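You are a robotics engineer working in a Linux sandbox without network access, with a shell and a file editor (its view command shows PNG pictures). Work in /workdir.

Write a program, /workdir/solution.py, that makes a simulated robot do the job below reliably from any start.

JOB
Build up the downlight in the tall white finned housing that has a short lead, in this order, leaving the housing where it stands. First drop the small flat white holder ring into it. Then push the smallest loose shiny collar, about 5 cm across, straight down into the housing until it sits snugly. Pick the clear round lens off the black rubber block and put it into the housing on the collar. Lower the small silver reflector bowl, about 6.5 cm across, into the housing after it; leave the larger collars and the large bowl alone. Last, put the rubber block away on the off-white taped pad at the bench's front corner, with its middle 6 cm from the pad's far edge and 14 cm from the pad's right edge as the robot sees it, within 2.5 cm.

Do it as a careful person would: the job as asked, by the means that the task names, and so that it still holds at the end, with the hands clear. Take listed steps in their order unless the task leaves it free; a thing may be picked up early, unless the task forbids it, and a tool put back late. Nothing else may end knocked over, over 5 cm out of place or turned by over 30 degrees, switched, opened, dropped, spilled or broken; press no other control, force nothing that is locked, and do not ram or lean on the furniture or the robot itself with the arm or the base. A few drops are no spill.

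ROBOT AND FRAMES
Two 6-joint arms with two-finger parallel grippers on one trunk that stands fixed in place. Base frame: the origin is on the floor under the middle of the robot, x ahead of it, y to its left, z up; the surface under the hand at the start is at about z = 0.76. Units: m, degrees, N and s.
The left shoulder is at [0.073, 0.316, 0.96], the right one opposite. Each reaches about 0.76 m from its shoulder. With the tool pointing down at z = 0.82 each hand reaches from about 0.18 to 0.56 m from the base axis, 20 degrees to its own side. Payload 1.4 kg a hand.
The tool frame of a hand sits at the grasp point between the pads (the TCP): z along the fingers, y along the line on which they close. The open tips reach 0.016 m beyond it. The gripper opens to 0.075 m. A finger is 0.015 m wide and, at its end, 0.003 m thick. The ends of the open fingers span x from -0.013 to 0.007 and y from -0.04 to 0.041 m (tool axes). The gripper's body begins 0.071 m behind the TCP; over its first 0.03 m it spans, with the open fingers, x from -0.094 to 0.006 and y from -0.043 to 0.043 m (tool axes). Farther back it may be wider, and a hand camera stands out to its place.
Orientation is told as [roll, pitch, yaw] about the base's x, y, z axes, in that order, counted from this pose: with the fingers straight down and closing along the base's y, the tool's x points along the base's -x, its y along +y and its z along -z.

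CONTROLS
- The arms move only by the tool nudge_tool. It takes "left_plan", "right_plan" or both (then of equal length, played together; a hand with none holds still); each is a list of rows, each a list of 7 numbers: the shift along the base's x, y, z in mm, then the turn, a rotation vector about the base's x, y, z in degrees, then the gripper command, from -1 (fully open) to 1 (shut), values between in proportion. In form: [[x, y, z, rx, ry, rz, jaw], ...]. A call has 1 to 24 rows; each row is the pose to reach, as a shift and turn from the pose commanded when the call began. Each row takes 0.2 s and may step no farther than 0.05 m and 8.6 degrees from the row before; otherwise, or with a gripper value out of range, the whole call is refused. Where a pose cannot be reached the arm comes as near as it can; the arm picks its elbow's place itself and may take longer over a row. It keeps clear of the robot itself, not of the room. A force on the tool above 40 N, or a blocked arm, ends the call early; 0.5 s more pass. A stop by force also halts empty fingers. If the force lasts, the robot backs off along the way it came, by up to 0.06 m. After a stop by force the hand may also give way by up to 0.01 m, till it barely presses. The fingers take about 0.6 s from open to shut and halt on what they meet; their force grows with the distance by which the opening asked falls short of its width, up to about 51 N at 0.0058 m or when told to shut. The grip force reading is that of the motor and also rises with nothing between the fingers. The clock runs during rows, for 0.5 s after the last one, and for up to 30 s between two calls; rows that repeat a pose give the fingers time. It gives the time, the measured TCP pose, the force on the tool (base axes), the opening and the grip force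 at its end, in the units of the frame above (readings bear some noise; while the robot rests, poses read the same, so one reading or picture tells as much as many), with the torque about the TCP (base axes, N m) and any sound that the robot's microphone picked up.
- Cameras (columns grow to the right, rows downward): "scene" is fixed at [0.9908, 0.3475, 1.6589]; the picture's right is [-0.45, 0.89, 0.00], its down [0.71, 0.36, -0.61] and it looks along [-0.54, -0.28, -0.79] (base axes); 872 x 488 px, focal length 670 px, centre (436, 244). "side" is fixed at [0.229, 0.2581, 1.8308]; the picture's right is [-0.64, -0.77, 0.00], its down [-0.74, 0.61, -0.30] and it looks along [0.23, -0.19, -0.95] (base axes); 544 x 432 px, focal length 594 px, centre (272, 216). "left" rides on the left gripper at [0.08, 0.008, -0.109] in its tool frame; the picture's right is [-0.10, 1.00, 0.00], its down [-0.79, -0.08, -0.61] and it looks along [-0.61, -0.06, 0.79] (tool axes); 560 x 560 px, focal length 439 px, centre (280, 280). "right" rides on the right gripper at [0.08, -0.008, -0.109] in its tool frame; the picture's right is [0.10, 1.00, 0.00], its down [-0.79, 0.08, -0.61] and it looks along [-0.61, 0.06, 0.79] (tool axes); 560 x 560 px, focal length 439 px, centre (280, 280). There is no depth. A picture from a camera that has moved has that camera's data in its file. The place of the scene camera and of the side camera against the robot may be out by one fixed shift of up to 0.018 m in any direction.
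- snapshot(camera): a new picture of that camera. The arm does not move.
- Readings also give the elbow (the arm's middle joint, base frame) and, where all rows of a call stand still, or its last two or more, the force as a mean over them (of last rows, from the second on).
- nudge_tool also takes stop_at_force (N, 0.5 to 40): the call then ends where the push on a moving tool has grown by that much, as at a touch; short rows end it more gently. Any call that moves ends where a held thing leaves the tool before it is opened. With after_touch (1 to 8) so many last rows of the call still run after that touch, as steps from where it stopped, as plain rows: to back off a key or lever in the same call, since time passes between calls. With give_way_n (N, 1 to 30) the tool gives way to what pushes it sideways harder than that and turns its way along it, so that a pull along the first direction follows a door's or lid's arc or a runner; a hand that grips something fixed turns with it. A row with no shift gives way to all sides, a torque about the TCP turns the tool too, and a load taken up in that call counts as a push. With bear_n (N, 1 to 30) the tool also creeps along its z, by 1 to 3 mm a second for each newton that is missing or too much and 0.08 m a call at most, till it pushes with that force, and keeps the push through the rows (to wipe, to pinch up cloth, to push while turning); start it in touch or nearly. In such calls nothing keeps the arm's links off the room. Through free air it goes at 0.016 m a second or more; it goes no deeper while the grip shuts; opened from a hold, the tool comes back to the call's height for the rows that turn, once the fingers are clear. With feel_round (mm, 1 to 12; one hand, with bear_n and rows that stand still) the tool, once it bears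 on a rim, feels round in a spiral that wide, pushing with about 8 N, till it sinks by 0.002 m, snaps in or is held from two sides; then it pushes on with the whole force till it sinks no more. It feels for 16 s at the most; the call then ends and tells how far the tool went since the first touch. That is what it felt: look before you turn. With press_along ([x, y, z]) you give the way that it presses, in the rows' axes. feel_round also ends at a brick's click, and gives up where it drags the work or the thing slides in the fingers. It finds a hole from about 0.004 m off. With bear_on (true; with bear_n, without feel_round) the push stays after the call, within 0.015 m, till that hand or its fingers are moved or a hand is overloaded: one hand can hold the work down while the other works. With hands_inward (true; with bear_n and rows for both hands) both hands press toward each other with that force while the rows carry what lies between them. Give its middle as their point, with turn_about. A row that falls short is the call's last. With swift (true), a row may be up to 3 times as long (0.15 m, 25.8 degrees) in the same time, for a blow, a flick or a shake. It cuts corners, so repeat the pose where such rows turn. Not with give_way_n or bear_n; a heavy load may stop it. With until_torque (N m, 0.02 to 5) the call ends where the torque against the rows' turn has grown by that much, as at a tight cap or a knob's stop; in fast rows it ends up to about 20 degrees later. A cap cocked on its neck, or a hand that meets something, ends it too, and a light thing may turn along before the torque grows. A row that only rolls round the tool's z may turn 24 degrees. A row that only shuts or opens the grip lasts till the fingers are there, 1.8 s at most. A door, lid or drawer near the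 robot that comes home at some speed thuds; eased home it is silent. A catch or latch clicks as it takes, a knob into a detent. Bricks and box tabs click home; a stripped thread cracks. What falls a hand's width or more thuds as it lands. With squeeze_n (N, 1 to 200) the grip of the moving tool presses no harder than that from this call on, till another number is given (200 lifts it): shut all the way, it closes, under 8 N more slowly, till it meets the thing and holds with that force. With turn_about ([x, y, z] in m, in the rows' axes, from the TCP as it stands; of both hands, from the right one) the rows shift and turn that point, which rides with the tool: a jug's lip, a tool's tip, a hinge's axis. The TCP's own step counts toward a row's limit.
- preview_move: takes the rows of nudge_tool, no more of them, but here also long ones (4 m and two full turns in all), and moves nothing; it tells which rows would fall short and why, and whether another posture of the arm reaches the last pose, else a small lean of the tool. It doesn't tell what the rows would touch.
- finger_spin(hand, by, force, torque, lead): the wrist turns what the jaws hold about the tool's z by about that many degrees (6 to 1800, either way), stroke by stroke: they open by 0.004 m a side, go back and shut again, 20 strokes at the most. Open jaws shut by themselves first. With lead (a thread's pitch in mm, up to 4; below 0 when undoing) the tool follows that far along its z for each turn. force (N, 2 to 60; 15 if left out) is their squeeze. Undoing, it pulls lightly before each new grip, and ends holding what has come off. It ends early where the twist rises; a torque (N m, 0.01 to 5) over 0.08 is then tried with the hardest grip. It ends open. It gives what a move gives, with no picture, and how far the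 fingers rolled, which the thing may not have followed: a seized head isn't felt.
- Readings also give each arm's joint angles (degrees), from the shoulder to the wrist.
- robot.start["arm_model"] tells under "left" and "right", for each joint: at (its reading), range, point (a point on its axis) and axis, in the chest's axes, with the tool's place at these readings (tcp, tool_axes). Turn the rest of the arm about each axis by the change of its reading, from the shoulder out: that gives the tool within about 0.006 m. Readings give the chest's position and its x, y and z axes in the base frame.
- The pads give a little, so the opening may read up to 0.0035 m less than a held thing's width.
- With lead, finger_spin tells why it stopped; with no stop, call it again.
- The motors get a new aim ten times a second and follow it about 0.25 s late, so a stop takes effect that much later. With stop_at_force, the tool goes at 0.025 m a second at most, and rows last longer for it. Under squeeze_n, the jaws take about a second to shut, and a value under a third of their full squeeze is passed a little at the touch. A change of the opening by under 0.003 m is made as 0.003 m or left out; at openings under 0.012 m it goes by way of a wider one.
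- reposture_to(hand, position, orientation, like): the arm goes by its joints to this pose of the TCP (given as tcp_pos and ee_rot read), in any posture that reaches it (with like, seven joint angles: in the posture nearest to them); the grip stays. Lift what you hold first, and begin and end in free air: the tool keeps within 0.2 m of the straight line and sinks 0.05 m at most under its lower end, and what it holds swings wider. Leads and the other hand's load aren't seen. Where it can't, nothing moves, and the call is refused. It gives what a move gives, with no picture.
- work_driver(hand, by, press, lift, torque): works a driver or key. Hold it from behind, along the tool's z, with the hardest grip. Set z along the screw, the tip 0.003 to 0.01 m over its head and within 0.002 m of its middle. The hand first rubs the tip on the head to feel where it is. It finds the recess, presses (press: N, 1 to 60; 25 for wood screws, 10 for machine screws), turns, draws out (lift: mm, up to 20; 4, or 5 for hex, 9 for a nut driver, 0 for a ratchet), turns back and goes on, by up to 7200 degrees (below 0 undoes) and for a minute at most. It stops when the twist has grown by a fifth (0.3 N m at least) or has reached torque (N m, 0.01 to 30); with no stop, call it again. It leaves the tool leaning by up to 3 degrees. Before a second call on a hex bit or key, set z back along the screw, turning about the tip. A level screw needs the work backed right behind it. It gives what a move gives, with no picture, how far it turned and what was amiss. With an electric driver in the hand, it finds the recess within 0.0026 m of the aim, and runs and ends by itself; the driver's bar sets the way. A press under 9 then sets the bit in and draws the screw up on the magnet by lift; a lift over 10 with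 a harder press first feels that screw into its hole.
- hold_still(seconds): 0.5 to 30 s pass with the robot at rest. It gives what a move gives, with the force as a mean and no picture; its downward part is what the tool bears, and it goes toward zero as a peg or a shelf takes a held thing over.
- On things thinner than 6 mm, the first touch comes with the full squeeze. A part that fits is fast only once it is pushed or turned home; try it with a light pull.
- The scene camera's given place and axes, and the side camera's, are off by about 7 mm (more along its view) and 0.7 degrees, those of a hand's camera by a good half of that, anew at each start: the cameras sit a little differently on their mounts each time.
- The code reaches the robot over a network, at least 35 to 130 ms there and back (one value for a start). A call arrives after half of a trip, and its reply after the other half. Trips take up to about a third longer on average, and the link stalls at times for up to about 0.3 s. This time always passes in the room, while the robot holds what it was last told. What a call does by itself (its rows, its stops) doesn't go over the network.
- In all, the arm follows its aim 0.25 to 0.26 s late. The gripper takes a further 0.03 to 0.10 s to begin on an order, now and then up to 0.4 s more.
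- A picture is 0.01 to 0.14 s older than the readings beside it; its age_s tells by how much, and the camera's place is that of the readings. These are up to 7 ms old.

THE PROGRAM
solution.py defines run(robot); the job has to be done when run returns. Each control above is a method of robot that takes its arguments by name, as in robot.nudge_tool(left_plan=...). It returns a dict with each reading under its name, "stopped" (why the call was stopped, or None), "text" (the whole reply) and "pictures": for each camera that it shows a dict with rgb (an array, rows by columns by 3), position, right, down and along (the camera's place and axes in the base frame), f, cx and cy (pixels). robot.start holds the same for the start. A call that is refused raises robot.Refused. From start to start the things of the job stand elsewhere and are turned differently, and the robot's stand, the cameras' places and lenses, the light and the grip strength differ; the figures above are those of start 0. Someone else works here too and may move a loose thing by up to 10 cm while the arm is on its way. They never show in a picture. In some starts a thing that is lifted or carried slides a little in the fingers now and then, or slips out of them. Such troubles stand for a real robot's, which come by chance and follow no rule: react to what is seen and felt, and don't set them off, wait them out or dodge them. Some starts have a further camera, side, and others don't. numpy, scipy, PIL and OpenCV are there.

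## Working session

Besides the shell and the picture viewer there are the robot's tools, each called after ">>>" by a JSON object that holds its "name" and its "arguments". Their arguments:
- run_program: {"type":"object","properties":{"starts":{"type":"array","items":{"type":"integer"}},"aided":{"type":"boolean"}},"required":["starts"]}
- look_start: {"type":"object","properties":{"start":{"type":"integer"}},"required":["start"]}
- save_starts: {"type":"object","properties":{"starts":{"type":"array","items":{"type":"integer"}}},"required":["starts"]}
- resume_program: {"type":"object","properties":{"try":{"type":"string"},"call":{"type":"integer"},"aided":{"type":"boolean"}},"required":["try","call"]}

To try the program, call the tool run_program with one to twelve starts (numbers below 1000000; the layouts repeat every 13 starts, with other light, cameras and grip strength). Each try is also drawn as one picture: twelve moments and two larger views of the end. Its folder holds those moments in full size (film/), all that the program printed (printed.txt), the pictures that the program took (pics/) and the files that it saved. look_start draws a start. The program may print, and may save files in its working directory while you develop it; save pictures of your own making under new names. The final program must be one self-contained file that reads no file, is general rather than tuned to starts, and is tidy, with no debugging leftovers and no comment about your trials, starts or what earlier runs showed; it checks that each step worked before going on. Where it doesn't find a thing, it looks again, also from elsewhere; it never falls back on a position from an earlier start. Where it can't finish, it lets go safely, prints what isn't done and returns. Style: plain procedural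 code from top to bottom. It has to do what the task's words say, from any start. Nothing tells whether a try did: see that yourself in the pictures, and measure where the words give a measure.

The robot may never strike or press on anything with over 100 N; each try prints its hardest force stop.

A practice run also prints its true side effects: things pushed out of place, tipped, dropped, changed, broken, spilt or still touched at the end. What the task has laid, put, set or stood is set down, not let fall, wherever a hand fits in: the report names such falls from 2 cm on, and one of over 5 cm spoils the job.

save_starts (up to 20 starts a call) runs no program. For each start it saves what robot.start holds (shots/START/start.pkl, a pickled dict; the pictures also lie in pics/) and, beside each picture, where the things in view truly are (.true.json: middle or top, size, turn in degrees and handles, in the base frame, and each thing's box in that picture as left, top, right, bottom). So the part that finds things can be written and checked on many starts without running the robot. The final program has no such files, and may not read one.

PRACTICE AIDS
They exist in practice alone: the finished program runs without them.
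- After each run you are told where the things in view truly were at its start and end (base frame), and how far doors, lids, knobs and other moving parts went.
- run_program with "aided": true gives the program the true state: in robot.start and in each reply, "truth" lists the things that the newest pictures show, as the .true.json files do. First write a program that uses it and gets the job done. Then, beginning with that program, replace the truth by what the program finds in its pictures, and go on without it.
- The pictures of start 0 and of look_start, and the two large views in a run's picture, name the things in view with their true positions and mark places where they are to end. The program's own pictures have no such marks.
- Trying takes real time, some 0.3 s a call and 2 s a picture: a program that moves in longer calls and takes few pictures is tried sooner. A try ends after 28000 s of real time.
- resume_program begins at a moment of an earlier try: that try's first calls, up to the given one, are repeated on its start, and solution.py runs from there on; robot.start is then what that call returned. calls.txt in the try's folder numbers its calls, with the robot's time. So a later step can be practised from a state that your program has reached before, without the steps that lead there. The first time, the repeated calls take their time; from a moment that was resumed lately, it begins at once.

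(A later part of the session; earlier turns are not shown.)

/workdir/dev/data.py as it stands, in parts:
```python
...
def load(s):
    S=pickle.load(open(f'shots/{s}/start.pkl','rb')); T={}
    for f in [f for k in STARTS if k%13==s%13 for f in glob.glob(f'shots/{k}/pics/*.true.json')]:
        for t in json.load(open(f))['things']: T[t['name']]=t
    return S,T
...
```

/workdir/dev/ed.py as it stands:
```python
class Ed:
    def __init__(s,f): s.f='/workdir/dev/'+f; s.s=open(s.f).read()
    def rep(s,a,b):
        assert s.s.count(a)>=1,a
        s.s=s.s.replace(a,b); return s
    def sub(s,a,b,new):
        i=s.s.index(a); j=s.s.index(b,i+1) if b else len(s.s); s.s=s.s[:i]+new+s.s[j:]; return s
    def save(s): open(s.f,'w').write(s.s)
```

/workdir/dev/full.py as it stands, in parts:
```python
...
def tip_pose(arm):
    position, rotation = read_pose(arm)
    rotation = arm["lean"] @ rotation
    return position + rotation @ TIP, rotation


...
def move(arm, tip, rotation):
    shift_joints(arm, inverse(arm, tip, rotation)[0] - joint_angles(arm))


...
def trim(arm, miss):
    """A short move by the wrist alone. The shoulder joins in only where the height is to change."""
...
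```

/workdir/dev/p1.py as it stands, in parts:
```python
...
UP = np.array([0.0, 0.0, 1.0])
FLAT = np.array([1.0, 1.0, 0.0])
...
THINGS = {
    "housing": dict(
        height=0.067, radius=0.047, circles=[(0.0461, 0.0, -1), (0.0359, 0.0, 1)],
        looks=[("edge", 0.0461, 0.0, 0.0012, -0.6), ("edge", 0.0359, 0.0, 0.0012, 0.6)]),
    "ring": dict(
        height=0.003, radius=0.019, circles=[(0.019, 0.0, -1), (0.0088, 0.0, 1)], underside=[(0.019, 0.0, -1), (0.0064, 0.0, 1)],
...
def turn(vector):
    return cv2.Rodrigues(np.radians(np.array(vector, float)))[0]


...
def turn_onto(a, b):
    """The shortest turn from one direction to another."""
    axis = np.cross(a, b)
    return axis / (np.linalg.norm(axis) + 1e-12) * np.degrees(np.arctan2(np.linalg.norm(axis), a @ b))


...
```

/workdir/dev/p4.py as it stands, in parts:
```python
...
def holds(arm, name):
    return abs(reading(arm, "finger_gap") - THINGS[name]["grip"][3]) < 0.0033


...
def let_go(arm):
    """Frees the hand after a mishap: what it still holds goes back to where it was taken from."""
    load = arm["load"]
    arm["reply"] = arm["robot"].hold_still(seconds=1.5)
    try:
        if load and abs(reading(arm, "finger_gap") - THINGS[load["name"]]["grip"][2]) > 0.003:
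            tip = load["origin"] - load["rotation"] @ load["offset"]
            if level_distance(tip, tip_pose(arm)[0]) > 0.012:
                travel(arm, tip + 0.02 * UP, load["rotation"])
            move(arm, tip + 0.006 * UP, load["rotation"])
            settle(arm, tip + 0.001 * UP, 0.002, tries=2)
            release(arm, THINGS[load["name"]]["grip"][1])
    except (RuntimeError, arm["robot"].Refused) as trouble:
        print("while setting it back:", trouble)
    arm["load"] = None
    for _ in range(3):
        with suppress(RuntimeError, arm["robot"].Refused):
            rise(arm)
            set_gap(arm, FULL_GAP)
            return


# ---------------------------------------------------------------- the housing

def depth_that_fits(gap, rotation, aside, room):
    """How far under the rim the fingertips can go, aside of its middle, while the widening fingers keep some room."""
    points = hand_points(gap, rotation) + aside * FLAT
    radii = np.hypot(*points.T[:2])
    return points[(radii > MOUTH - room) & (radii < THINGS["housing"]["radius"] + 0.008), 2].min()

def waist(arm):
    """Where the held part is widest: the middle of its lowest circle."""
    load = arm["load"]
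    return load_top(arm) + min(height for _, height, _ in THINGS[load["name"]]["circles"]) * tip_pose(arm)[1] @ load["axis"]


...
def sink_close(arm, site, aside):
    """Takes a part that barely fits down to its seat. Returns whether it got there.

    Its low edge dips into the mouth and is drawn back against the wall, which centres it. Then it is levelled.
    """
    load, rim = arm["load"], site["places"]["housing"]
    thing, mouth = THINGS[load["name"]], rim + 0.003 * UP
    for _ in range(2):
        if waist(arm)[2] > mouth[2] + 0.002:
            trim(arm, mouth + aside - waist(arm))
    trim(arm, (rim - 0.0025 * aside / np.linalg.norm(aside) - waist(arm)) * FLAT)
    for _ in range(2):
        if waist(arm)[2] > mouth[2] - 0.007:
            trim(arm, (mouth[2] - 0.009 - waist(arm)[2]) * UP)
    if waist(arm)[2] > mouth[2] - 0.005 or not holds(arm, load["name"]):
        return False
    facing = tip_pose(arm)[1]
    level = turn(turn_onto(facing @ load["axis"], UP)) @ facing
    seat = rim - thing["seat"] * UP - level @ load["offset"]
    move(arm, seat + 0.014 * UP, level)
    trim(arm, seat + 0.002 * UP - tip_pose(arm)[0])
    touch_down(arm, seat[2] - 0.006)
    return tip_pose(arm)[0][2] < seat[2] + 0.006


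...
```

```bash
cd /workdir; cat dev/cs.sh; cat dev/xr.py dev/x14.py; cat dev/hooks.py; W=150 sh dev/cs.sh 48 32 "> sink_close" XX | head -120
```

```text
# compact trace: cs.sh run start from to
awk -v p="$3" -v q="$4" 'index($0,p){c=1} c&&q!=""&&index($0,q){exit} c{print}' /workdir/runs/$(printf %03d $1)_start$2/dbg.txt | grep -v "<travel\|<rise\|rise<\|^> line_up\|TRUE" | sed 's/^ *//; s/  */ /g; s/\[ /[/g; s/ H \[[0-9 -]*\] t0//; s/ err .*//; s/ gap \([0-9.]*\/\)/ \1/; s/ F \[[^]]*\]//; s/confirm housing/rim/' | cut -c1-${W:-130}

_AM={'left': {'at': [-38.9, 4.63, 0.0, 90.97, 84.01, 90.65, -38.81], 'range': [[-148.0, 173.0], [-88.0, 118.0], [0.0, 0.0], [2.0, 175.0], [-88.0, 88.0], [2.0, 178.0], [-118.0, 118.0]], 'point': [[0.06, 0.3, -0.0409], [0.0756, 0.3125, 0.0], [0.0756, 0.3125, 0.0], [0.0922, 0.3259, 0.2631], [0.2865, 0.4827, 0.2989], [0.3176, 0.5079, 0.2252], [0.2868, 0.4835, 0.1896]], 'axis': [[0.0, 0.0, -1.0], [-0.628, 0.7782, 0.0], [0.0, 0.0, 0.0], [-0.628, 0.7782, 0.0], [-0.628, 0.7782, 0.0], [0.7782, 0.628, 0.0068], [0.0018, -0.0131, 0.9999]], 'slides': [False, False, False, False, False, False, False], 'tcp': [0.2426, 0.4852, 0.0587], 'tool_axes': [[-1.0, -0.0017, 0.0018], [-0.0017, 0.9999, 0.0131], [-0.0018, 0.0131, -0.9999]]}, 'right': {'at': [39.89, 8.59, 0.0, 86.34, 84.86, 89.7, 39.71], 'range': [[-148.0, 173.0], [-88.0, 118.0], [0.0, 0.0], [2.0, 175.0], [-88.0, 88.0], [2.0, 178.0], [-118.0, 118.0]], 'point': [[0.06, -0.3, -0.0409], [0.0753, -0.2872, 0.0], [0.0753, -0.2872, 0.0], [0.1056, -0.2619, 0.261], [0.2968, -0.102, 0.2997], [0.3274, -0.0765, 0.2259], [0.2971, -0.1016, 0.1905]], 'axis': [[0.0, 0.0, 1.0], [-0.6413, 0.7673, 0.0], [0.0, 0.0, 0.0], [-0.6413, 0.7673, 0.0], [-0.6413, 0.7673, 0.0], [-0.7673, -0.6413, -0.0037], [-0.0006, 0.0064, -1.0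]], 'slides': [False, False, False, False, False, False, False], 'tcp': [0.253, -0.1009, 0.0595], 'tool_axes': [[-1.0, -0.0031, 0.0005], [-0.0031, 1.0, 0.0064], [-0.0006, 0.0064, -1.0]]}}

def _resumed(robot,housing):
    st=robot.r.start; st.setdefault('arm_model',_AM); st['pictures']=robot.snapshot(camera='left')['pictures']|robot.snapshot(camera='right')['pictures']
    arm=new_arm(robot,'left'); arm['inward']=-1
    return arm,dict(robot=robot, left=arm, places={'housing':np.array(housing)}, loose=[], shifts={}, asides={})

def _run(robot):
    arm,site=_resumed(robot,HOUSING); P=builtins.print
    site.update(hands={n:['left'] for n in THINGS},loose=['housing','reflector'],shifts={'scene':np.zeros(3)},aside=np.zeros(3))
    set_gap(arm,0.075); locate(arm,site,'housing')
    found=locate(arm,site,'reflector')
    take(arm,site,'reflector',found,max(least_tilt(arm,site['places']['housing']),least_tilt(arm,found['top'])))
    outward = turn([0, 0, bearing(arm, site["places"]["housing"])])[:, 0]
    for k in range(N):
        c=_R['calls']
        line_up(arm,site,.0025*outward,.0015,DIP); c1=_R['calls']
        ok=sink_close(arm,site,.0025*outward); T=_R['T']
        P(k,ok,c1-c,[(T[NM[n]]['centre'],T[NM[n]]['tilt']) for n in ('housing','reflector','lens') if NM[n] in T])
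        if k<N-1: move(arm,tip_pose(arm)[0]*FLAT+(site['places']['housing'][2]+.03)*UP,tip_pose(arm)[1])
    release(arm,.02); rise(arm)


# ======== development hooks
import pickle, time as _time, traceback
np.set_printoptions(precision=1,suppress=True,linewidth=200)
LOG=[]; _R={}
import builtins
_DBG=open('dbg.txt','w')
def print(*a):
    builtins.print(*a,file=_DBG,flush=True)
    if not str(a[0]).startswith((' ','>','<')): builtins.print(*[str(x)[:90] for x in a])
NM=dict(housing='downlight housing',ring='holder ring',collar='reflector collar',lens='lens',reflector='reflector',block='rubber block')
_as_view=as_view
def as_view(picture):
    v=_as_view(picture); v['jpg']=cv2.imencode('.png',np.asarray(picture['rgb'],'u1'))[1]; v['id']=_R['n']=_R.get('n',0)+1; return v
def _logged(fn):
    f0=globals()[fn]
    def g(view,name,guess,*a,**k):
        f=f0(view,name,guess,*a,**k)
        import sys; who=sys._getframe(1).f_code.co_name.replace('measure_inside','look_inside')
        t=_R.get('T',{}).get(NM[name]); e=''
        if t and t.get('foot_top_z'): e=(f['top']-np.r_[t['centre'][:2],t['foot_top_z'][0]+THINGS[name]['height']])*1e3
        print(f'   [{len(LOG)}] {who} {name}',f['top']*1e3,'d',(f['top']-guess)*1e3,'tilt',f['tilt'][:2],'yaw %.0f'%f['yaw'] if name=='block' else '','q %.2f'%f['quality'],'err',e)
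        LOG.append(dict(tag=who+' '+name,name=name,fn=fn,found=dict(f),args=(guess,*a),kw=k,truth=_R.get('T'),call=_R['calls'],view={k:(np.packbits(v) if k=='free' else v) for k,v in view.items() if k not in('grey','slopes')}))
        return f
    globals()[fn]=g
_logged('measure_standing'); _logged('measure_held')
_drive=drive
def _state(arm,tag):
    T=_R.get('T',{}); h=T.get(NM['housing']); n=_R.get('part'); t=T.get(NM.get(n)); s=''
    if h: s+=' H %s t%s'%(np.array(h['centre'])*1e3,h.get('tilt'))
    if h and t: s+=' %s-H %s bot %.0f t%s'%(n[:3],(np.array(t['centre'])-h['centre'])[:2]*1e3,t['foot_top_z'][0]*1e3,t.get('tilt'))
    print('      .',_R['calls'],tag,'tip',tip_pose(arm)[0]*1e3,'F',reading(arm,'wrist_force'),'gap %.1f/%.0f'%(reading(arm,'finger_gap')*1e3,reading(arm,'gripper_force')),s.replace('. ',' ').replace('.]',']'))
def drive(arm,aim):
    import sys; who=sys._getframe(2).f_code.co_name+'<'+sys._getframe(3).f_code.co_name
    if arm['load']: _R['part']=arm['load']['name']
    try: _drive(arm,aim)
    finally: _state(arm,who)
_set_gap=set_gap
def set_gap(arm,gap,**k):
    _set_gap(arm,gap,**k); _state(arm,'gap>%.1f'%(gap*1e3))
def _wrap(fn,after=None):
    f=globals()[fn]
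    def g(*a,**k):
        arm=a[0] if 'side' in a[0] else a[0]['left']
        print(f"> {fn} {[x for x in a[1:] if isinstance(x,(str,int,float))]} t={arm['reply']['time']} call={_R['calls']}")
        try: r=f(*a,**k)
        except Exception as e:
            print('< raised',fn,repr(e)); raise
        if after: after(arm,a,r)
        return r
    globals()[fn]=g
def _tip(arm,a,r): print('<  tip',tip_pose(arm)[0]*1e3,'gap',reading(arm,'finger_gap')*1e3,'F',reading(arm,'wrist_force'),r if r is None or isinstance(r,(bool,np.bool_)) else (r['off']*1e3,r['tilt']) if isinstance(r,dict) else r*1e3)
for _f in ('locate','take','put_in','let_go','set_down','build_in','put_block_away','line_up','sink_loose','sink_close','centre_collar'): _wrap(_f)
for _f in ('press_collar','look_inside','touch_down','calibrate_mount'): _wrap(_f,_tip)
_release=release
def release(arm,gap):
    load=arm['load']; print('  release',load['name'],'top',load_top(arm)*1e3,'off',tip_pose(arm)[1]@load['offset']*1e3); _truth(arm,load['name']); _release(arm,gap); _truth(arm,load['name'])
def _truth(arm,n):
    if 'truth' in arm['reply']:
        T={x['name']:x for x in arm['reply']['truth']}
        print('  TRUE',[(k,t['centre'],t.get('tilt'),t.get('foot_top_z')) for k in (n,'housing') for t in [T.get(NM[k])] if t])
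_bg=block_and_goal
def block_and_goal(site,views):
    r=_bg(site,views); print('  block/goal',None if r is None else (r*1e3).ravel()); return r
class _Count:
    def __init__(s,r): s.r=r
    def __getattr__(s,k):
        a=getattr(s.r,k)
        if k in ('start','Refused'): return a
        def g(**kw):
            _R['calls']+=1; _R['pics']+=k=='snapshot'; o=a(**kw)
            if 'truth' in o: _R['T']={x['name']:x for x in o['truth']}
            if o['stopped']: print('  STOPPED',k,o['stopped'],o['text'][-200:].replace('\n',' | ') if 0 else '')
            for l in o['text'].split('\n'):
                if 'sound' in l.lower() or 'click' in l or 'thud' in l: print('  SOUND',l[:150])
            if kw.get('bear_n'): print('  bear',o['left_tcp_pos'],o['left_wrist_force'],o['stopped'],[l for l in o['text'].split('\n') if not l.startswith(('left','right','chest','time','truth'))])
            return o
        return g
_run=run
def run(robot):
    _R.update(calls=0,pics=0); t=_time.time()
    try: _run(_Count(robot))
    finally:
        pickle.dump(LOG,open('log.pkl','wb'))
        print('calls',_R['calls'],'pics',_R['pics'],'real %.0f s'%(_time.time()-t),'cpu %.0f'%_time.process_time())
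> sink_close [] t=136.1 call=34
. 35 trim<sink_close tip [589.5 5.7 850.8] 30.7/0 H [593 11 794] t1 ref-H [1 0] bot 820 t6
. 36 trim<sink_close tip [589.4 5.8 851.1] 30.7/0 ref-H [1 0] bot 820 t6
. 37 trim<sink_close tip [589.7 5.8 850. ] 30.7/0 H [593 11 795] t1 ref-H [1 0] bot 820 t6
. 38 trim<sink_close tip [590.3 5.7 850. ] 30.7/0 H [593 11 795] t1 ref-H [2 0] bot 820 t6
. 39 move<_run tip [589.6 6.8 862. ] 30.7/0 ref-H [1 1] bot 830 t6
[13] see_load reflector [586.9 3.7 882.4] d [0. 0. 0.] tilt [-4. -6.4] q 0.55
[14] rim [587.8 4.4 838.4] d [0.2 -0.1 1.6] tilt [-0. -0.2] q 0.81
. 44 trim<line_up tip [590.4 5.3 862.4] 31.0/0 ref-H [2 0] bot 831 t7
[15] see_load reflector [588. 4.6 872.5] d [0. 0. 0.] tilt [-3.3 -6.3] q 0.43
[16] rim [587.6 4.8 837. ] d [-0.1 0.4 -1.4] tilt [0.1 0.2] q 0.75
> sink_close [] t=143.4 call=45
. 46 trim<sink_close tip [589.1 6.6 849.9] 31.0/0 ref-H [0 1] bot 819 t7
. 47 trim<sink_close tip [589.1 6. 849.7] 31.0/0 ref-H [1 1] bot 819 t7
. 48 trim<sink_close tip [589.5 5.4 849.2] 31.0/0 H [593 11 795] t1 ref-H [1 0] bot 819 t7
. 49 trim<sink_close tip [590.3 4.9 849.2] 31.0/0 H [594 11 795] t2 ref-H [1 0] bot 819 t7
. 50 move<_run tip [587.5 7.4 861.7] 31.0/0 ref-H [-2 1] bot 830 t6
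[17] see_load reflector [587.2 3.8 884.6] d [0. 0. 0.] tilt [-4. -6.4] q 0.53
[18] rim [587.4 5.7 838.1] d [-0.4 0.9 1.1] tilt [-1. -1.5] q 0.73
. 55 trim<line_up tip [586.8 7.2 858.7] 31.2/0 ref-H [-1 1] bot 828 t7
[19] see_load reflector [584.8 6.4 868.9] d [0. 0. 0.] tilt [-1.9 -4.1] q 0.41
[20] rim [585.8 6.3 836.2] d [-0.2 -0.3 -1.8] tilt [0.2 0.4] q 0.69
. 57 trim<line_up tip [588.5 8. 854.4] 31.2/0 ref-H [-1 1] bot 823 t7
[21] see_load reflector [586.4 7.2 864.6] d [0. 0. 0.] tilt [-2.1 -4.3] q 0.52
[22] rim [586.9 6.4 837.4] d [0.9 0.3 1.1] tilt [-0.2 -0.3] q 0.72
. 59 trim<line_up tip [588.4 5. 859.1] 31.2/0 ref-H [0 -1] bot 826 t8
[23] see_load reflector [586.2 5. 868.2] d [-0.2 0.7 -1.1] tilt [-2.7 -5.2] q 0.81
[24] rim [586.1 6.4 838.3] d [-0.6 -0.1 1. ] tilt [0.1 0.2] q 0.68
. 61 trim<line_up tip [588.3 7.6 863.7] 31.2/0 ref-H [0 1] bot 831 t8
[25] see_load reflector [585.9 7.5 872.8] d [0. 0. 0.] tilt [-2.3 -5.7] q 0.82
[26] rim [587.6 5.9 837.9] d [1.3 -0.4 -0.4] tilt [0.8 1.1] q 0.71
. 63 trim<line_up tip [589.4 4.1 865.6] 31.2/0 ref-H [1 -1] bot 832 t8
[27] see_load reflector [586.9 4.3 874.6] d [0. 0. 0.] tilt [-3.9 -7.1] q 0.49
[28] rim [587.7 4.2 838.8] d [-0.7 -1.2 0.7] tilt [-0.2 -0. ] q 0.72
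> sink_close [] t=154.6 call=64
. 65 trim<sink_close tip [590.7 3.8 857.5] 31.4/0 ref-H [2 -2] bot 826 t8
. 66 trim<sink_close tip [589.1 5. 852.2] 31.4/0 ref-H [0 -1] bot 820 t7
. 67 trim<sink_close tip [588.8 4.9 851.8] 31.4/0 ref-H [0 -1] bot 820 t7
. 68 trim<sink_close tip [588.6 4.6 851.3] 31.4/0 ref-H [0 -1] bot 820 t8
. 69 trim<sink_close tip [588.5 4.5 851.5] 31.4/0 ref-H [0 -1] bot 820 t8
. 70 move<_run tip [587.4 7.1 863.9] 31.4/0 ref-H [-2 0] bot 831 t7
[29] see_load reflector [586.7 4.1 884.6] d [0. 0. 0.] tilt [-4. -7.2] q 0.96
[30] rim [587.9 4.6 838.1] d [0.3 0.3 -0.6] tilt [0. -0.] q 0.78
. 74 trim<line_up tip [589.8 3.5 863.9] 31.7/0 ref-H [1 -2] bot 832 t9
[31] see_load reflector [587. 4.1 871.1] d [-0.2 0.4 -1.8] tilt [-3.6 -7.2] q 0.83
[32] rim [587.2 5.1 835.2] d [-0.7 0.6 -2.9] tilt [0.3 0.2] q 0.75
> sink_close [] t=162.0 call=75
. 76 trim<sink_close tip [589.6 5.6 852.6] 31.7/0 ref-H [1 -1] bot 821 t8
. 77 trim<sink_close tip [587.5 4.8 851.2] 31.7/0 ref-H [-1 0] bot 820 t7
. 78 trim<sink_close tip [588. 5.5 851.2] 31.7/0 ref-H [-1 0] bot 820 t7
. 79 trim<sink_close tip [588.3 5.3 850.9] 31.7/0 H [593 11 794] t1 ref-H [0 -1] bot 820 t8
. 80 move<_run tip [586.6 5.9 861.3] 31.7/0 ref-H [-3 1] bot 828 t7
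[33] see_load reflector [586.6 7.3 879. ] d [0. 0. 0.] tilt [-3.8 -7.2] q 0.48
[34] rim [589.4 6.8 837.8] d [2. 1.9 2.6] tilt [-0.2 -0.1] q 0.78
. 85 trim<line_up tip [590.6 7.4 863.3] 31.9/0 ref-H [1 0] bot 831 t8
[35] see_load reflector [588.1 7.5 872.2] d [0.3 -0.4 1.7] tilt [-3.2 -7.4] q 0.80
[36] rim [589. 6.4 836.7] d [-0.3 -0.5 -1. ] tilt [-0. -0.1] q 0.73
> sink_close [] t=169.4 call=86
. 87 trim<sink_close tip [589.6 5.4 851.6] 31.9/0 H [593 11 795] t1 ref-H [0 -2] bot 819 t8
. 88 trim<sink_close tip [588.3 7.2 850.7] 31.9/0 ref-H [-1 1] bot 819 t8
. 89 trim<sink_close tip [590.7 8.5 848.7] 31.9/0 H [594 11 795] t1 ref-H [0 1] bot 818 t8
. 90 trim<sink_close tip [590.9 7.8 848.9] 31.9/0 H [594 11 795] t2 ref-H [0 0] bot 818 t8
. 91 move<_run tip [588.7 9.9 860.3] 32.2/0 ref-H [-2 2] bot 827 t7
[37] see_load reflector [587.8 7.5 880. ] d [0. 0. 0.] tilt [-3.7 -7.7] q 0.85
[38] rim [589.1 7.4 838.1] d [0.1 0.9 1.4] tilt [-0. -0.] q 0.77
. 96 trim<line_up tip [589.3 6.5 861.1] 32.2/0 ref-H [0 -2] bot 828 t9
[39] see_load reflector [586.9 6.6 870. ] d [0. 0. 0.] tilt [-3.7 -7.1] q 0.53
[40] rim [588.8 7.3 836.3] d [-0.2 -0.1 -1.8] tilt [0.1 0.1] q 0.77
. 98 trim<line_up tip [589.9 9.2 858.2] 32.2/0 ref-H [0 1] bot 825 t9
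[41] see_load reflector [587.5 9.3 867.1] d [0. 0. 0.] tilt [-3.2 -7.1] q 0.83
[42] rim [587.9 7.9 837.2] d [-1. 0.7 0.9] tilt [-0.8 -1.2] q 0.64
. 100 trim<line_up tip [589.2 8.8 860.4] 32.4/0 ref-H [-1 0] bot 826 t9
[43] see_load reflector [586.9 8.8 869.4] d [0. 0. 0.] tilt [-2.6 -5.8] q 0.78
[44] rim [587.1 8.1 838.8] d [-0. -0.4 1.6] tilt [-0.1 0.1] q 0.71
. 102 trim<line_up tip [589.4 8.4 863.5] 32.4/0 ref-H [0 0] bot 829 t9
[45] see_load reflector [587.2 8.4 872.4] d [0. 0. 0.] tilt [-2.7 -6.1] q 0.51
[46] rim [588.4 7.5 838.2] d [1.2 -0.6 -0.5] tilt [0.7 1.1] q 0.72
. 104 trim<line_up tip [591.3 6.2 865.9] 32.4/0 ref-H [1 -2] bot 831 t10
[47] see_load reflector [588.8 6.4 874.8] d [0. 0. 0.] tilt [-4. -7.7] q 0.68
[48] rim [589.2 7.5 838.7] d [0.1 0.5 0.3] tilt [0. -0.] q 0.76
. 106 trim<line_up tip [591.9 7.8 866.7] 32.4/0 ref-H [2 -1] bot 832 t10
[49] see_load reflector [589.4 7.9 875.6] d [0. 0. 0.] tilt [-3.7 -7.9] q 0.61
[50] rim [589.2 7.4 838.4] d [-0. -0.1 -0.3] tilt [0. 0.] q 0.76
> sink_close [] t=181.4 call=107
. 108 trim<sink_close tip [589.7 7.2 854.8] 32.4/0 ref-H [0 -1] bot 822 t9
. 109 trim<sink_close tip [587.7 9.8 850.3] 32.4/0 ref-H [-2 1] bot 819 t8
. 110 trim<sink_close tip [587.8 9.8 845.7] 32.4/0 ref-H [-2 1] bot 814 t8
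. 111 move<sink_close tip [590.6 7.4 835.2] 32.4/0 ref-H [0 0] bot 809 t1
. 112 trim<sink_close tip [590.8 7.2 824.9] 32.4/0 ref-H [0 0] bot 798 t0
> touch_down [np.float64(0.8162571529739281)] t=185.7 call=112
. 113 trim<touch_down tip [590.6 6.9 821.8] 32.4/0 ref-H [0 0] bot 796 t0
. 114 trim<touch_down tip [590.4 7.3 821.2] 32.6/0 ref-H [0 0] bot 795 t0
. 115 trim<touch_down tip [590.6 7.2 821.3] 32.6/0 ref-H [0 0] bot 795 t0
. 116 touch_down<g tip [590.3 6.1 822.1] 32.6/0 ref-H [0 0] bot 795 t0
< tip [590.3 6.1 822.1] gap 32.599999999999994 None
release reflector top [589.1 5.6 831.2] off [-1.2 -0.5 9.1]
. 117 gap>20.0 tip [589. 7.6 818.2] 19.7/0 ref-H [0 0] bot 795 t0
calls 118 pics 33 real 117 s cpu 5
```

```bash
cd /workdir; cat dev/p3.py
```

```text
# ---------------------------------------------------------------- pictures

def as_view(picture):
    grey = cv2.GaussianBlur(np.asarray(picture["rgb"], np.float32).mean(2), (0, 0), 0.8)
    return dict(grey=grey, slopes=np.gradient(grey)[::-1], free=np.ones(grey.shape, np.uint8), f=picture["f"],
                centre=np.array([picture["cx"], picture["cy"]]) - 0.5, position=np.array(picture["position"], float),
                axes=np.array([picture["right"], picture["down"], picture["along"]], float))


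def project(view, points):
    local = (points - view["position"]) @ view["axes"].T
    return view["centre"] + view["f"] * local[..., :2] / np.maximum(local[..., 2:], 1e-3)


def sample(image, pixels):
    return map_coordinates(image, [pixels[..., 1], pixels[..., 0]], order=1, mode="constant")


def cover(view, points, margin=5):
    """Marks the part of the picture that the hull of the points takes up as hidden."""
    hull = cv2.convexHull(np.clip(project(view, points), -3000, 3000).astype(np.int32))
    cv2.fillConvexPoly(view["free"], hull, 0)
    cv2.polylines(view["free"], [hull], True, 0, 2 * margin)


def hide(view, name, top):
    """Returns the view without what the thing takes up in it."""
    view, thing = dict(view, free=view["free"].copy()), THINGS[name]
    cover(view, np.vstack([top + (thing["radius"] + 0.0015) * ring_of(16) - drop * UP for drop in (0, thing["height"])]), 2)
    return view


def hand_view(arm):
    """A picture from the hand, with the camera's pose corrected and the gripper masked."""
    view = as_view(arm["robot"].snapshot(camera=arm["side"])["pictures"][arm["side"]])
    position, rotation = view["position"] + view["axes"].T @ arm["camera"][0], view["axes"].T @ arm["camera"][1]
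    tool = arm["lean"] @ rotation @ TOOL_DOWN
    view["position"] = position + arm["lean"] @ (view["position"] - position) + tool @ arm["mount"]
    view["axes"] = view["axes"] @ arm["lean"].T
    view.update(tcp=position, tool=tool, gap=float(reading(arm, "finger_gap")))
    for side in (-1, 1):
        for k in range(len(FINGER) - 1):
            cover(view, position + finger_corners(FINGER[k:k + 2], view["gap"], side) @ tool.T)
    cover(view, position + box([-0.094, 0.007], [-0.07, 0.07], [-0.052, -0.1]) @ tool.T)
    return view


def normals(view, points, tangents, outward):
    pixels = project(view, points)
    along = project(view, points + 1e-4 * tangents) - pixels
    across = np.stack([along[:, 1], -along[:, 0]], 1) / (np.linalg.norm(along, axis=1)[:, None] + 1e-12)
    side = np.sum(across * (project(view, points + 1e-4 * outward) - pixels), 1)
    return pixels, across * np.sign(side)[:, None]


def nearest_edges(view, pixels, across, polarity, reach):
    """Looks along each normal for the nearest edge that runs the right way. Returns the edges and their strength."""
    offsets = np.arange(-reach - 0.25, reach + 0.3, 0.25)
    places = pixels[:, None] + offsets[:, None] * across[:, None]
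    x, y = (sample(slope, places) for slope in view["slopes"])
    slope, skew = x * across[:, :1] + y * across[:, 1:], np.abs(x * across[:, 1:] - y * across[:, :1])
    slope = np.where(polarity[:, None] == 0, np.abs(slope), slope * polarity[:, None])
    before, peak, after = slope[:, :-2], slope[:, 1:-1], slope[:, 2:]
    strength = peak * (peak >= before) * (peak > after) * (skew[:, 1:-1] < 0.4 * peak)
    best = np.arange(len(pixels)), np.argmax(np.sqrt(np.clip(strength, 0, 12)) * np.exp(-(offsets[1:-1] / reach) ** 2), 1)
    fine = 0.5 * (before - after)[best] / np.minimum((before - 2 * peak + after)[best], -1e-6)
    return pixels + (offsets[1:-1][best[1]] + 0.25 * np.clip(fine, -1, 1))[:, None] * across, strength[best]


def fit_edges(view, outline, guess, spread, reaches, slack=1.0):
    """Fits outline(values) -> (points, tangents, outward, polarity, visible) to the picture's edges.

    The rows of spread are the likely errors of the guess.
    Returns the values and the share of the visible outline that lies on an edge.
    """
    values, used = np.array(guess, float), np.zeros(len(spread))
    for reach in reaches:
        points, tangents, outward, polarity, visible = outline(values)
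        pixels, across = normals(view, points, tangents, outward)
        seen = visible & (sample(view["free"], pixels) > 0)
        edges, strength = nearest_edges(view, pixels, across, polarity, reach)
        weight, scale = seen * np.clip(strength / 4 - 0.25, 0, 1), max(0.35, reach / 5)
        slopes = np.array([np.sum((project(view, outline(values + 0.01 * step)[0]) - pixels) * across, 1)
                           for step in spread]).T / 0.01
        miss, change = np.sum((pixels - edges) * across, 1), np.zeros(len(spread))
        for _ in range(5):
            robust = weight / (1 + ((miss + slopes @ change) / scale) ** 2) / (3 * scale) ** 2
            change = np.linalg.solve(slopes.T @ (slopes * robust[:, None]) + np.eye(len(spread)),
                                     -slopes.T @ (robust * miss) - used)
        values, used = values + change @ spread, used + change
    good = seen & (strength > 2) & (np.abs(miss + slopes @ change) < slack)
    return values, good.sum() / max(seen.sum(), 0.4 * visible.sum(), 1)


def best_fit(view, outline, starts, shifts, spread):
    """Tries each start of an outline at every shift, and fits the few that match the picture's edges best."""
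    x, y = view["slopes"]
    steep = np.hypot(x, y) + 1e-3
    strong, disc = np.clip(steep / 3 - 0.33, 0, 1) * view["free"], cv2.getStructuringElement(cv2.MORPH_ELLIPSE, (5, 5))
    facing = np.array([cv2.dilate(strong * np.clip(((x * a + y * b) / steep - 0.87) / 0.1, 0, 1), disc)
                       for a, b, _ in ring_of(16).tolist()])
    matches = []
    for start in starts:
        points, tangents, outward, polarity, visible = outline(start)
        keep = np.flatnonzero(visible)[::2]
        across = normals(view, points, tangents, outward)[1][keep] * np.where(polarity[keep] < 0, -1, 1)[:, None]
        way = np.round(np.arctan2(across[:, 1], across[:, 0]) * 8 / np.pi).astype(int) % 16
        pixels = np.clip(np.round(project(view, points[keep] + shifts[:, None])), 0, np.array(x.shape[::-1]) - 1).astype(int)
        scores = np.maximum(*(facing[k, pixels[..., 1], pixels[..., 0]]
                              for k in (way, (way + 8 * (polarity[keep] == 0)) % 16))).mean(1)
        matches += [(scores[k], np.r_[start[:3] + shifts[k], start[3:]]) for k in np.argsort(-scores)[:3]]
    starts = [start for _, start in sorted(matches, key=lambda match: -match[0])[:8]] + starts[:1]
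    return max((fit_edges(view, outline, start, spread, (5, 4, 3, 2, 2)) for start in starts), key=lambda fit: fit[1])


def calibrate_mount(arm, view):
    """Finds where the hand's camera sits from the outline of the open fingers."""
    rows = []
    for side in (-1, 1):
        corners = np.array([(-0.019, 0, -0.004), (0.001, 0, 0.016), (0.007, 0, 0.016), (0.007, 0.0025, 0.016),
                            (0.007, 0.0066, -0.004)])
        corners = (corners + [0, view["gap"] / 2, 0]) * [1, side, 1]
        outward = [(0, -side, 0), (0, -side, 0), (0, 0, 1), (0, side, 0)]
        for a, b, out, count in zip(corners, corners[1:], outward, (14, 4, 4, 14)):
            rows += [(a + (b - a) * (k + 0.5) / count, (b - a) / np.linalg.norm(b - a), out) for k in range(count)]
    points, tangents, outward = (np.array(column) @ view["tool"].T for column in zip(*rows))
    ones = np.ones(len(points))

    def outline(shift):
        return view["tcp"] + points + shift, tangents, outward, ones, ones > 0

    view = dict(view, free=np.ones_like(view["free"]))
    side = np.arange(-12, 13) * 0.001
    shift, quality = best_fit(view, outline, [np.zeros(3)], box(side, side, side[::3]) @ view["axes"], 0.01 * np.eye(3))
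    if quality > 0.6:
        arm["mount"] = arm["mount"] - view["tool"].T @ shift
    return quality > 0.6


def round_outline(view, thing, circles):
    """The circles of a round thing as a function of (place, tilt about x and y, unused yaw)."""
    spokes = ring_of(72)
    local = np.vstack([radius * spokes + height * UP for radius, height, _ in circles])
    outward = np.vstack([spokes] * len(circles))
    tangents = np.cross(UP, outward)
    polarity = np.repeat([circle[2] for circle in circles], len(spokes))

    def outline(values):
        rotation = turn([values[3], values[4], 0])
        points = values[:3] + local @ rotation.T
        rays, visible = (view["position"] - points) @ rotation, np.ones(len(local), bool)
        for height, radius in thing.get("solid", []):
            passing = local + rays * ((height - local[:, 2]) / rays[:, 2])[:, None]
            visible &= (height <= local[:, 2]) | (np.hypot(*passing.T[:2]) > radius + 0.001)
        return points, tangents @ rotation.T, outward @ rotation.T, polarity, visible

    return outline


def block_outline(view):
    """The silhouette of the block as a function of (place, tilt about x and y, yaw)."""
    rows = []
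    for along, first, second in (np.roll(np.eye(3), k, 0) for k in range(3)):
        for a, b in ((first, second), (first, -second), (-first, second), (-first, -second)):
            rows += [((a + b + share * along) * (BLOCK - 0.001) / 2 - BLOCK * UP / 2, along, a, b)
                     for share in np.linspace(-0.85, 0.85, int(along @ BLOCK / 0.0025))]
    columns = [np.array(column) for column in zip(*rows)]

    def outline(values):
        rotation = turn([values[3], values[4], 0]) @ turn([0, 0, values[5]])
        local, tangents, a, b = (column @ rotation.T for column in columns)
        rays = view["position"] - values[:3] - local
        return values[:3] + local, tangents, a + b, np.ones(len(a)), np.sum(rays * a, 1) * np.sum(rays * b, 1) < 0

    return outline


def outlines_of(view, name):
    thing = THINGS[name]
    return [round_outline(view, thing, thing[face]) for face in ("circles", "underside") if face in thing] or [block_outline(view)]


def best_of(fits):
    """The best fit of a thing: its place, its tilt, its yaw and how much of its outline fits."""
    values, quality = max(fits, key=lambda fit: fit[1])
    return dict(top=values[:3], tilt=np.r_[values[3:5], 0], yaw=values[5], quality=quality)


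def measure_standing(view, name, guess, span, depth=0.016, tilt=3.0):
    """Fits a thing that stands about level, within span of a guess across the line of sight and depth in height."""
    distance = np.linalg.norm(guess - view["position"])
    sight, pitch = (guess - view["position"]) / distance, 3.5 * distance / view["f"]
    steep = min(sight[2], -0.3)
    side, along = (np.arange(-round(extent / step), round(extent / step) + 1) * step
                   for extent, step in ((span, pitch), (-depth / steep, 0.008)))
    level = view["axes"][:2] - np.outer(view["axes"][:2, 2] / steep, sight)
    shifts = box(side, side, along) @ np.vstack([level, sight])
    starts = [np.r_[guess, 0, 0, yaw] for yaw in (range(-90, 90, 6) if name == "block" else [0])]
    spread = np.diag([0.02, 0.02, max(depth, 0.0003), tilt, tilt, 10])
    return best_of(best_fit(view, outline, starts, shifts, spread) for outline in outlines_of(view, name))


def measure_inside(view, housing, name):
    """Fits a part on its seat, as seen through the housing's mouth. Returns how far off the middle it lies, or None."""
    upright, mouth = turn(housing["tilt"]), np.zeros_like(view["free"])
    cv2.fillConvexPoly(mouth, project(view, housing["top"] + MOUTH * ring_of(36) @ upright.T).astype(np.int32), 1)
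    view, seat = dict(view, free=view["free"] & mouth), housing["top"] - THINGS[name]["seat"] * upright @ UP
    if name == "reflector":
        # Its outline is much like the lens's, but its light side covers the dark gap round the collar.
        part = measure_standing(view, name, seat, 0.005, depth=0.001, tilt=2.0)
        bands = (project(view, housing["top"] - 0.02 * UP + radius * ring_of(72)) for radius in (0.027, 0.0335))
        inner, outer = (np.median(sample(view["grey"], band)[sample(view["free"], band) > 0]) for band in bands)
        there = inner > outer
    else:
        part = measure_standing(view, name, seat, 0.012, depth=0.004)
        there = part["quality"] > (0.45 if name == "collar" else 0.7)
    if not there or name == "collar" and measure_inside(view, housing, "ring") is not None:
        return None
    return upright.T @ (part["top"] - seat) * FLAT


def measure_held(view, name, guess, axis, enough):
    """Fits a thing in the fingers. Unless enough of it fits as before, it has shifted with the pads or slid down them."""
    closing, outlines = view["tool"][:, 1], outlines_of(view, name)
    before = np.r_[guess, turn_onto(UP, axis)[:2], np.degrees(np.arctan2(-closing[0], closing[1]))]
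    still = np.diag([1e-4, 1e-4, 1e-4, 0.2, 0.2, 3])
    found = best_of((before, fit_edges(view, outline, before, still, (2, 2), 1.5)[1]) for outline in outlines)
    if found["quality"] > enough:
        return found
    # Too little of the smaller parts shows to tell their distance from the camera, so they keep their place outward.
    ways, spread = np.array([closing, UP, np.cross(closing, UP)]), np.diag([0.002, 0.002, 0.002, 1.5, 1.5, 3.0])
    spread[:3, :3] = ways * [[0.002], [0.002], [0.002 if name in ("reflector", "block") else 0.00015]]
    shifts = box(np.arange(-3, 4), np.arange(-6, 4), [0]) @ ways * 0.001
    return best_of(best_fit(view, outline, [before], shifts, spread) for outline in outlines)


def top_view(view, image, low, size, height, cell):
    """The picture as seen from straight above, for things at the given height."""
    x, y = np.mgrid[:size[0], :size[1]] * cell
    pixels = project(view, np.stack([x + low[0], y + low[1], np.full(x.shape, height)], -1)).astype(np.float32)
    return cv2.remap(image, pixels[..., 0], pixels[..., 1], cv2.INTER_LINEAR)


def search(view, name, top, low, high, cell=0.0015):
    """Places between two corners where the picture looks like the thing, as (score, place), the best first."""
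    size, layers, total = tuple(int(n) for n in (np.subtract(high, low) / cell)), {}, 0
    fineness = cell * view["f"] / (view["position"][2] - top)
    grey = cv2.GaussianBlur(view["grey"], (0, 0), max(0.1, 0.3 * fineness))
    for cue, radius, height, width, weight in THINGS[name]["looks"]:
        if height not in layers:
            light = cv2.GaussianBlur(np.log(top_view(view, grey, low, size, top + height, cell) + 15), (0, 0), 0.6)
            free = cv2.erode(top_view(view, view["free"], low, size, top + height, cell), np.ones((5, 5)))
            dark = np.minimum((cv2.morphologyEx(light, cv2.MORPH_CLOSE, np.ones((47, 47))) - light) / 0.4, 1)
            layers[height] = dark, np.array(np.gradient(light)), free.astype(np.float32)
        dark, slopes, free = layers[height]
        half = int((radius + 3 * width) / cell) + 2
        spokes = np.mgrid[-half:half + 1, -half:half + 1].astype(np.float32)
        length = np.maximum(np.hypot(*spokes), 1e-3)
        band = np.exp(-0.5 * ((length * cell - radius) / width) ** 2)
        band /= band.sum()
        steep = np.hypot(*slopes)
        pairs = dict(edge=zip(slopes / np.maximum(steep, 0.05), band * spokes / length),
                     busy=[(np.minimum(steep / 0.08, 1), band)], dark=[(dark, band)])[cue]
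        share = cv2.filter2D(free, -1, band, borderType=cv2.BORDER_CONSTANT)
        value = sum(cv2.filter2D(image * free, -1, kernel, borderType=cv2.BORDER_CONSTANT) for image, kernel in pairs)
        total = total + np.where(share > 0.35, weight * value / np.maximum(share, 0.7 if cue == "edge" else 0.1), -9)
    peaks = np.argwhere((total == maximum_filter(total, 25)) & (total > 0.45))
    return sorted(((float(total[tuple(peak)]), np.r_[low + peak * cell, top]) for peak in peaks), key=lambda p: -p[0])


def pad_goal(view):
    """Where the block belongs as this picture has it, from the pad's far and right edges; None if they don't show."""
    low, size, cell = np.array([0.05, -0.65]), (190, 250), 0.004
    free = top_view(view, view["free"], low, size, PAD_TOP, cell).astype(np.float32)
    light = np.log(top_view(view, view["grey"], low, size, PAD_TOP, cell) + 15)
    light = np.clip(light - np.median(light[free > 0]), -0.1, 0.5) * free
    grid, matches = np.moveaxis(np.mgrid[-60:61, -60:61] * cell, 0, -1), []
    for yaw in range(-30, 31, 5):
        beyond = (np.abs(grid @ turn([0, 0, yaw])[:2, :2]) - PAD / 2).max(-1)
        inner, outer = (beyond < 0) & (beyond > -0.04), (beyond > 0) & (beyond < 0.03)
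        score = cv2.filter2D(light, -1, (inner / inner.sum() - outer / outer.sum()).astype(np.float32))
        matches.append((score.max(), *(low + cell * np.array(np.unravel_index(score.argmax(), size))), yaw))
    score, *guess = max(matches)
    shares = np.linspace(-0.9, 0.9, 50)[:, None]
    outward = np.repeat([[1.0, 0, 0], [0, -1.0, 0], [0, 1.0, 0]], len(shares), 0)
    tangents = np.cross(UP, outward)
    unit = outward + np.vstack([shares] * 3) * tangents

    def outline(values):
        rotation = turn([0, 0, values[2]])
        points = np.r_[values[:2], PAD_TOP] + unit * np.r_[PAD[0], values[3], 0] / 2 @ rotation.T
        return points, tangents @ rotation.T, outward @ rotation.T, -np.ones(len(unit)), np.ones(len(unit), bool)

    values, quality = fit_edges(view, outline, np.r_[guess, PAD[1]], np.diag([0.02, 0.02, 5, 0.015]), (8, 6, 4, 3, 2), 1.5)
    if score < 0.12 or quality < 0.45:
        return None
    return np.r_[values[:2], PAD_TOP] + turn([0, 0, values[2]]) @ ([PAD[0] / 2, -values[3] / 2, 0] + FROM_PAD_EDGES)
```

```bash
cd /workdir/dev; grep -l feel_round *.py; for f in 1 2 3 4; do cp p$f.py p${f}_v7.py; done
python3 - <<'E'
from ed import Ed
e=Ed('p4.py')
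e.rep('''    thing, mouth = THINGS[load["name"]], rim + 0.003 * UP
    for _ in range(2):
        if waist(arm)[2] > mouth[2] + 0.002:
            trim(arm, mouth + aside - waist(arm))
    trim(arm, (rim - 0.0025 * aside / np.linalg.norm(aside) - waist(arm)) * FLAT)
    for _ in range(2):
        if waist(arm)[2] > mouth[2] - 0.007:
            trim(arm, (mouth[2] - 0.009 - waist(arm)[2]) * UP)
    if waist(arm)[2] > mouth[2] - 0.005 or not holds(arm, load["name"]):
        return False
    facing = tip_pose(arm)[1]
    level = turn(turn_onto(facing @ load["axis"], UP)) @ facing
    seat = rim - thing["seat"] * UP - level @ load["offset"]
    move(arm, seat + 0.014 * UP, level)
''','''    for _ in range(3):
        if waist(arm)[2] > rim[2] + 0.0075:
            trim(arm, rim + 0.0065 * UP + aside - waist(arm))
    trim(arm, (rim - 0.004 * aside / np.linalg.norm(aside) - waist(arm)) * FLAT)
    for _ in range(2):
        if waist(arm)[2] > rim[2] - 0.008:
            trim(arm, (rim[2] - 0.011 - waist(arm)[2]) * UP)
    if waist(arm)[2] > rim[2] - 0.007 or not holds(arm, load["name"]):
        return False
    facing = tip_pose(arm)[1]
    level = turn(turn_onto(facing @ load["axis"], UP)) @ facing
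    seat = rim - THINGS[load["name"]]["seat"] * UP - level @ load["offset"]
    move(arm, seat + 0.014 * UP, level)
''')
e.save()
e=Ed('p1.py'); e.rep('DIP = 7','DIP = 12'); e.save()
E
cd ..; (echo "HOUSING=[.591,.008,.835];N=6"; cat dev/xr.py dev/x14.py) > /tmp/x.py; sh dev/mk.sh /tmp/x.py
```

```text
(no output)
```

>>> {"name": "resume_program", "arguments": {"try": "046_start32", "call": 132, "aided": true}}

```text
start 32: the program ran to its end; ended at 219 s after 151 calls; force stops 0; side effects: none; picture: runs/049_start32/film.png
truly, at the start (base frame, m): holder ring middle [0.515, 0.127, 0.762], turned 3.0 degrees; downlight housing middle [0.593, 0.011, 0.794], turned -10.0 degrees; reflector collar middle [0.41, -0.06, 0.774], turned -90.0 degrees; first housing mouth top [0.593, 0.011, 0.775], turned -2.0 degrees; lens middle [0.39, 0.04, 0.785], turned -90.0 degrees; reflector middle [0.43, 0.14, 0.776], turned -90.0 degrees; rubber block middle [0.39, 0.04, 0.772], turned -90.0 degrees; taped work pad top [0.384, -0.282, 0.762], turned -90.0 degrees; right torque collar middle [0.375, -0.405, 0.971], turned to 60.0 degrees (shut 0.0, open 200.0); electric screwdriver middle [0.376, -0.405, 1.085], turned -60.0 degrees; right driver bit middle [0.374, -0.405, 0.917], turned to -0.0 degrees (shut 0.0, open 360.0); right start lever middle [0.388, -0.426, 1.057], turned to -0.0 degrees (shut 0.0, open 4.0); right direction switch middle [0.354, -0.418, 1.143], slid to -0.0 (shut 0.0, open 0.01); tissue paper middle [0.313, -0.315, 0.762], its own corners [[0.274, -0.296, 0.762], [0.295, -0.355, 0.762], [0.353, -0.333, 0.762], [0.332, -0.275, 0.762]], 100% lying open; large reflector collar middle [0.418, 0.602, 0.78], turned -22.0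 degrees; tissue paper middle [0.36, 0.256, 0.762], its own corners [[0.351, 0.253, 0.764], [0.356, 0.247, 0.76], [0.369, 0.258, 0.76], [0.363, 0.265, 0.76]], 100% lying open
truly, at the end (base frame, m): holder ring middle [0.58, 0.023, 0.778], turned -10.0 degrees; downlight housing middle [0.584, 0.022, 0.794], turned -10.0 degrees; reflector collar middle [0.58, 0.023, 0.79], turned -75.0 degrees; first housing mouth top [0.584, 0.022, 0.775], turned -2.0 degrees; lens middle [0.583, 0.02, 0.805], turned -125.0 degrees; reflector middle [0.584, 0.022, 0.812], turned -97.0 degrees; rubber block middle [0.39, 0.04, 0.772], turned -90.0 degrees; taped work pad top [0.384, -0.282, 0.762], turned -90.0 degrees; downlight lead middle [0.573, -0.027, 0.764]; lead connector middle [0.553, -0.06, 0.763], turned -34.0 degrees; screw middle [0.59, -0.165, 0.762], turned 104.0 degrees; screw middle [0.614, -0.162, 0.762], turned 106.0 degrees; screw middle [0.598, -0.166, 0.766], turned -80.0 degrees; screw middle [0.598, -0.167, 0.762], turned 100.0 degrees; screw middle [0.606, -0.163, 0.762], turned -78.0 degrees; screw middle [0.608, -0.167, 0.766], turned -58.0 degrees
truly, parts that move: right torque collar turns from 0 (shut) to 200 (open) degrees: 60 at the start, 60 to 60 on the way, 60 at the end; right driver bit turns from 0 (shut) to 360 (open) degrees: -0 at the start, -0 to -0 on the way, -0 at the end; right start lever turns from 0 (shut) to 4 (open) degrees: -0 at the start, -0 to -0 on the way, -0 at the end; right direction switch slides from 0 (shut) to 10 (open) mm: -0 at the start, -0 to -0 on the way, -0 at the end
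0 True 14 [([0.591, 0.012, 0.794], 0), ([0.591, 0.012, 0.812], 1), ([0.593, 0.012, 0.806], 0)]
1 True 12 [([0.593, 0.018, 0.794], 0), ([0.593, 0.019, 0.813], 1), ([0.596, 0.015, 0.805], 0)]
2 True 4 [([0.592, 0.018, 0.794], 0), ([0.592, 0.017, 0.812], 0), ([0.595, 0.015, 0.806], 0)]
3 True 7 [([0.586, 0.02, 0.794], 0), ([0.586, 0.02, 0.812], 0), ([0.588, 0.018, 0.806], 0)]
4 True 7 [([0.583, 0.022, 0.794], 0), ([0.584, 0.021, 0.812], 1), ([0.583, 0.019, 0.805], 0)]
5 True 12 [([0.584, 0.022, 0.794], 0), ([0.584, 0.022, 0.812], 1), ([0.583, 0.02, 0.805], 0)]
calls 151 pics 35 real 143 s cpu 6
```

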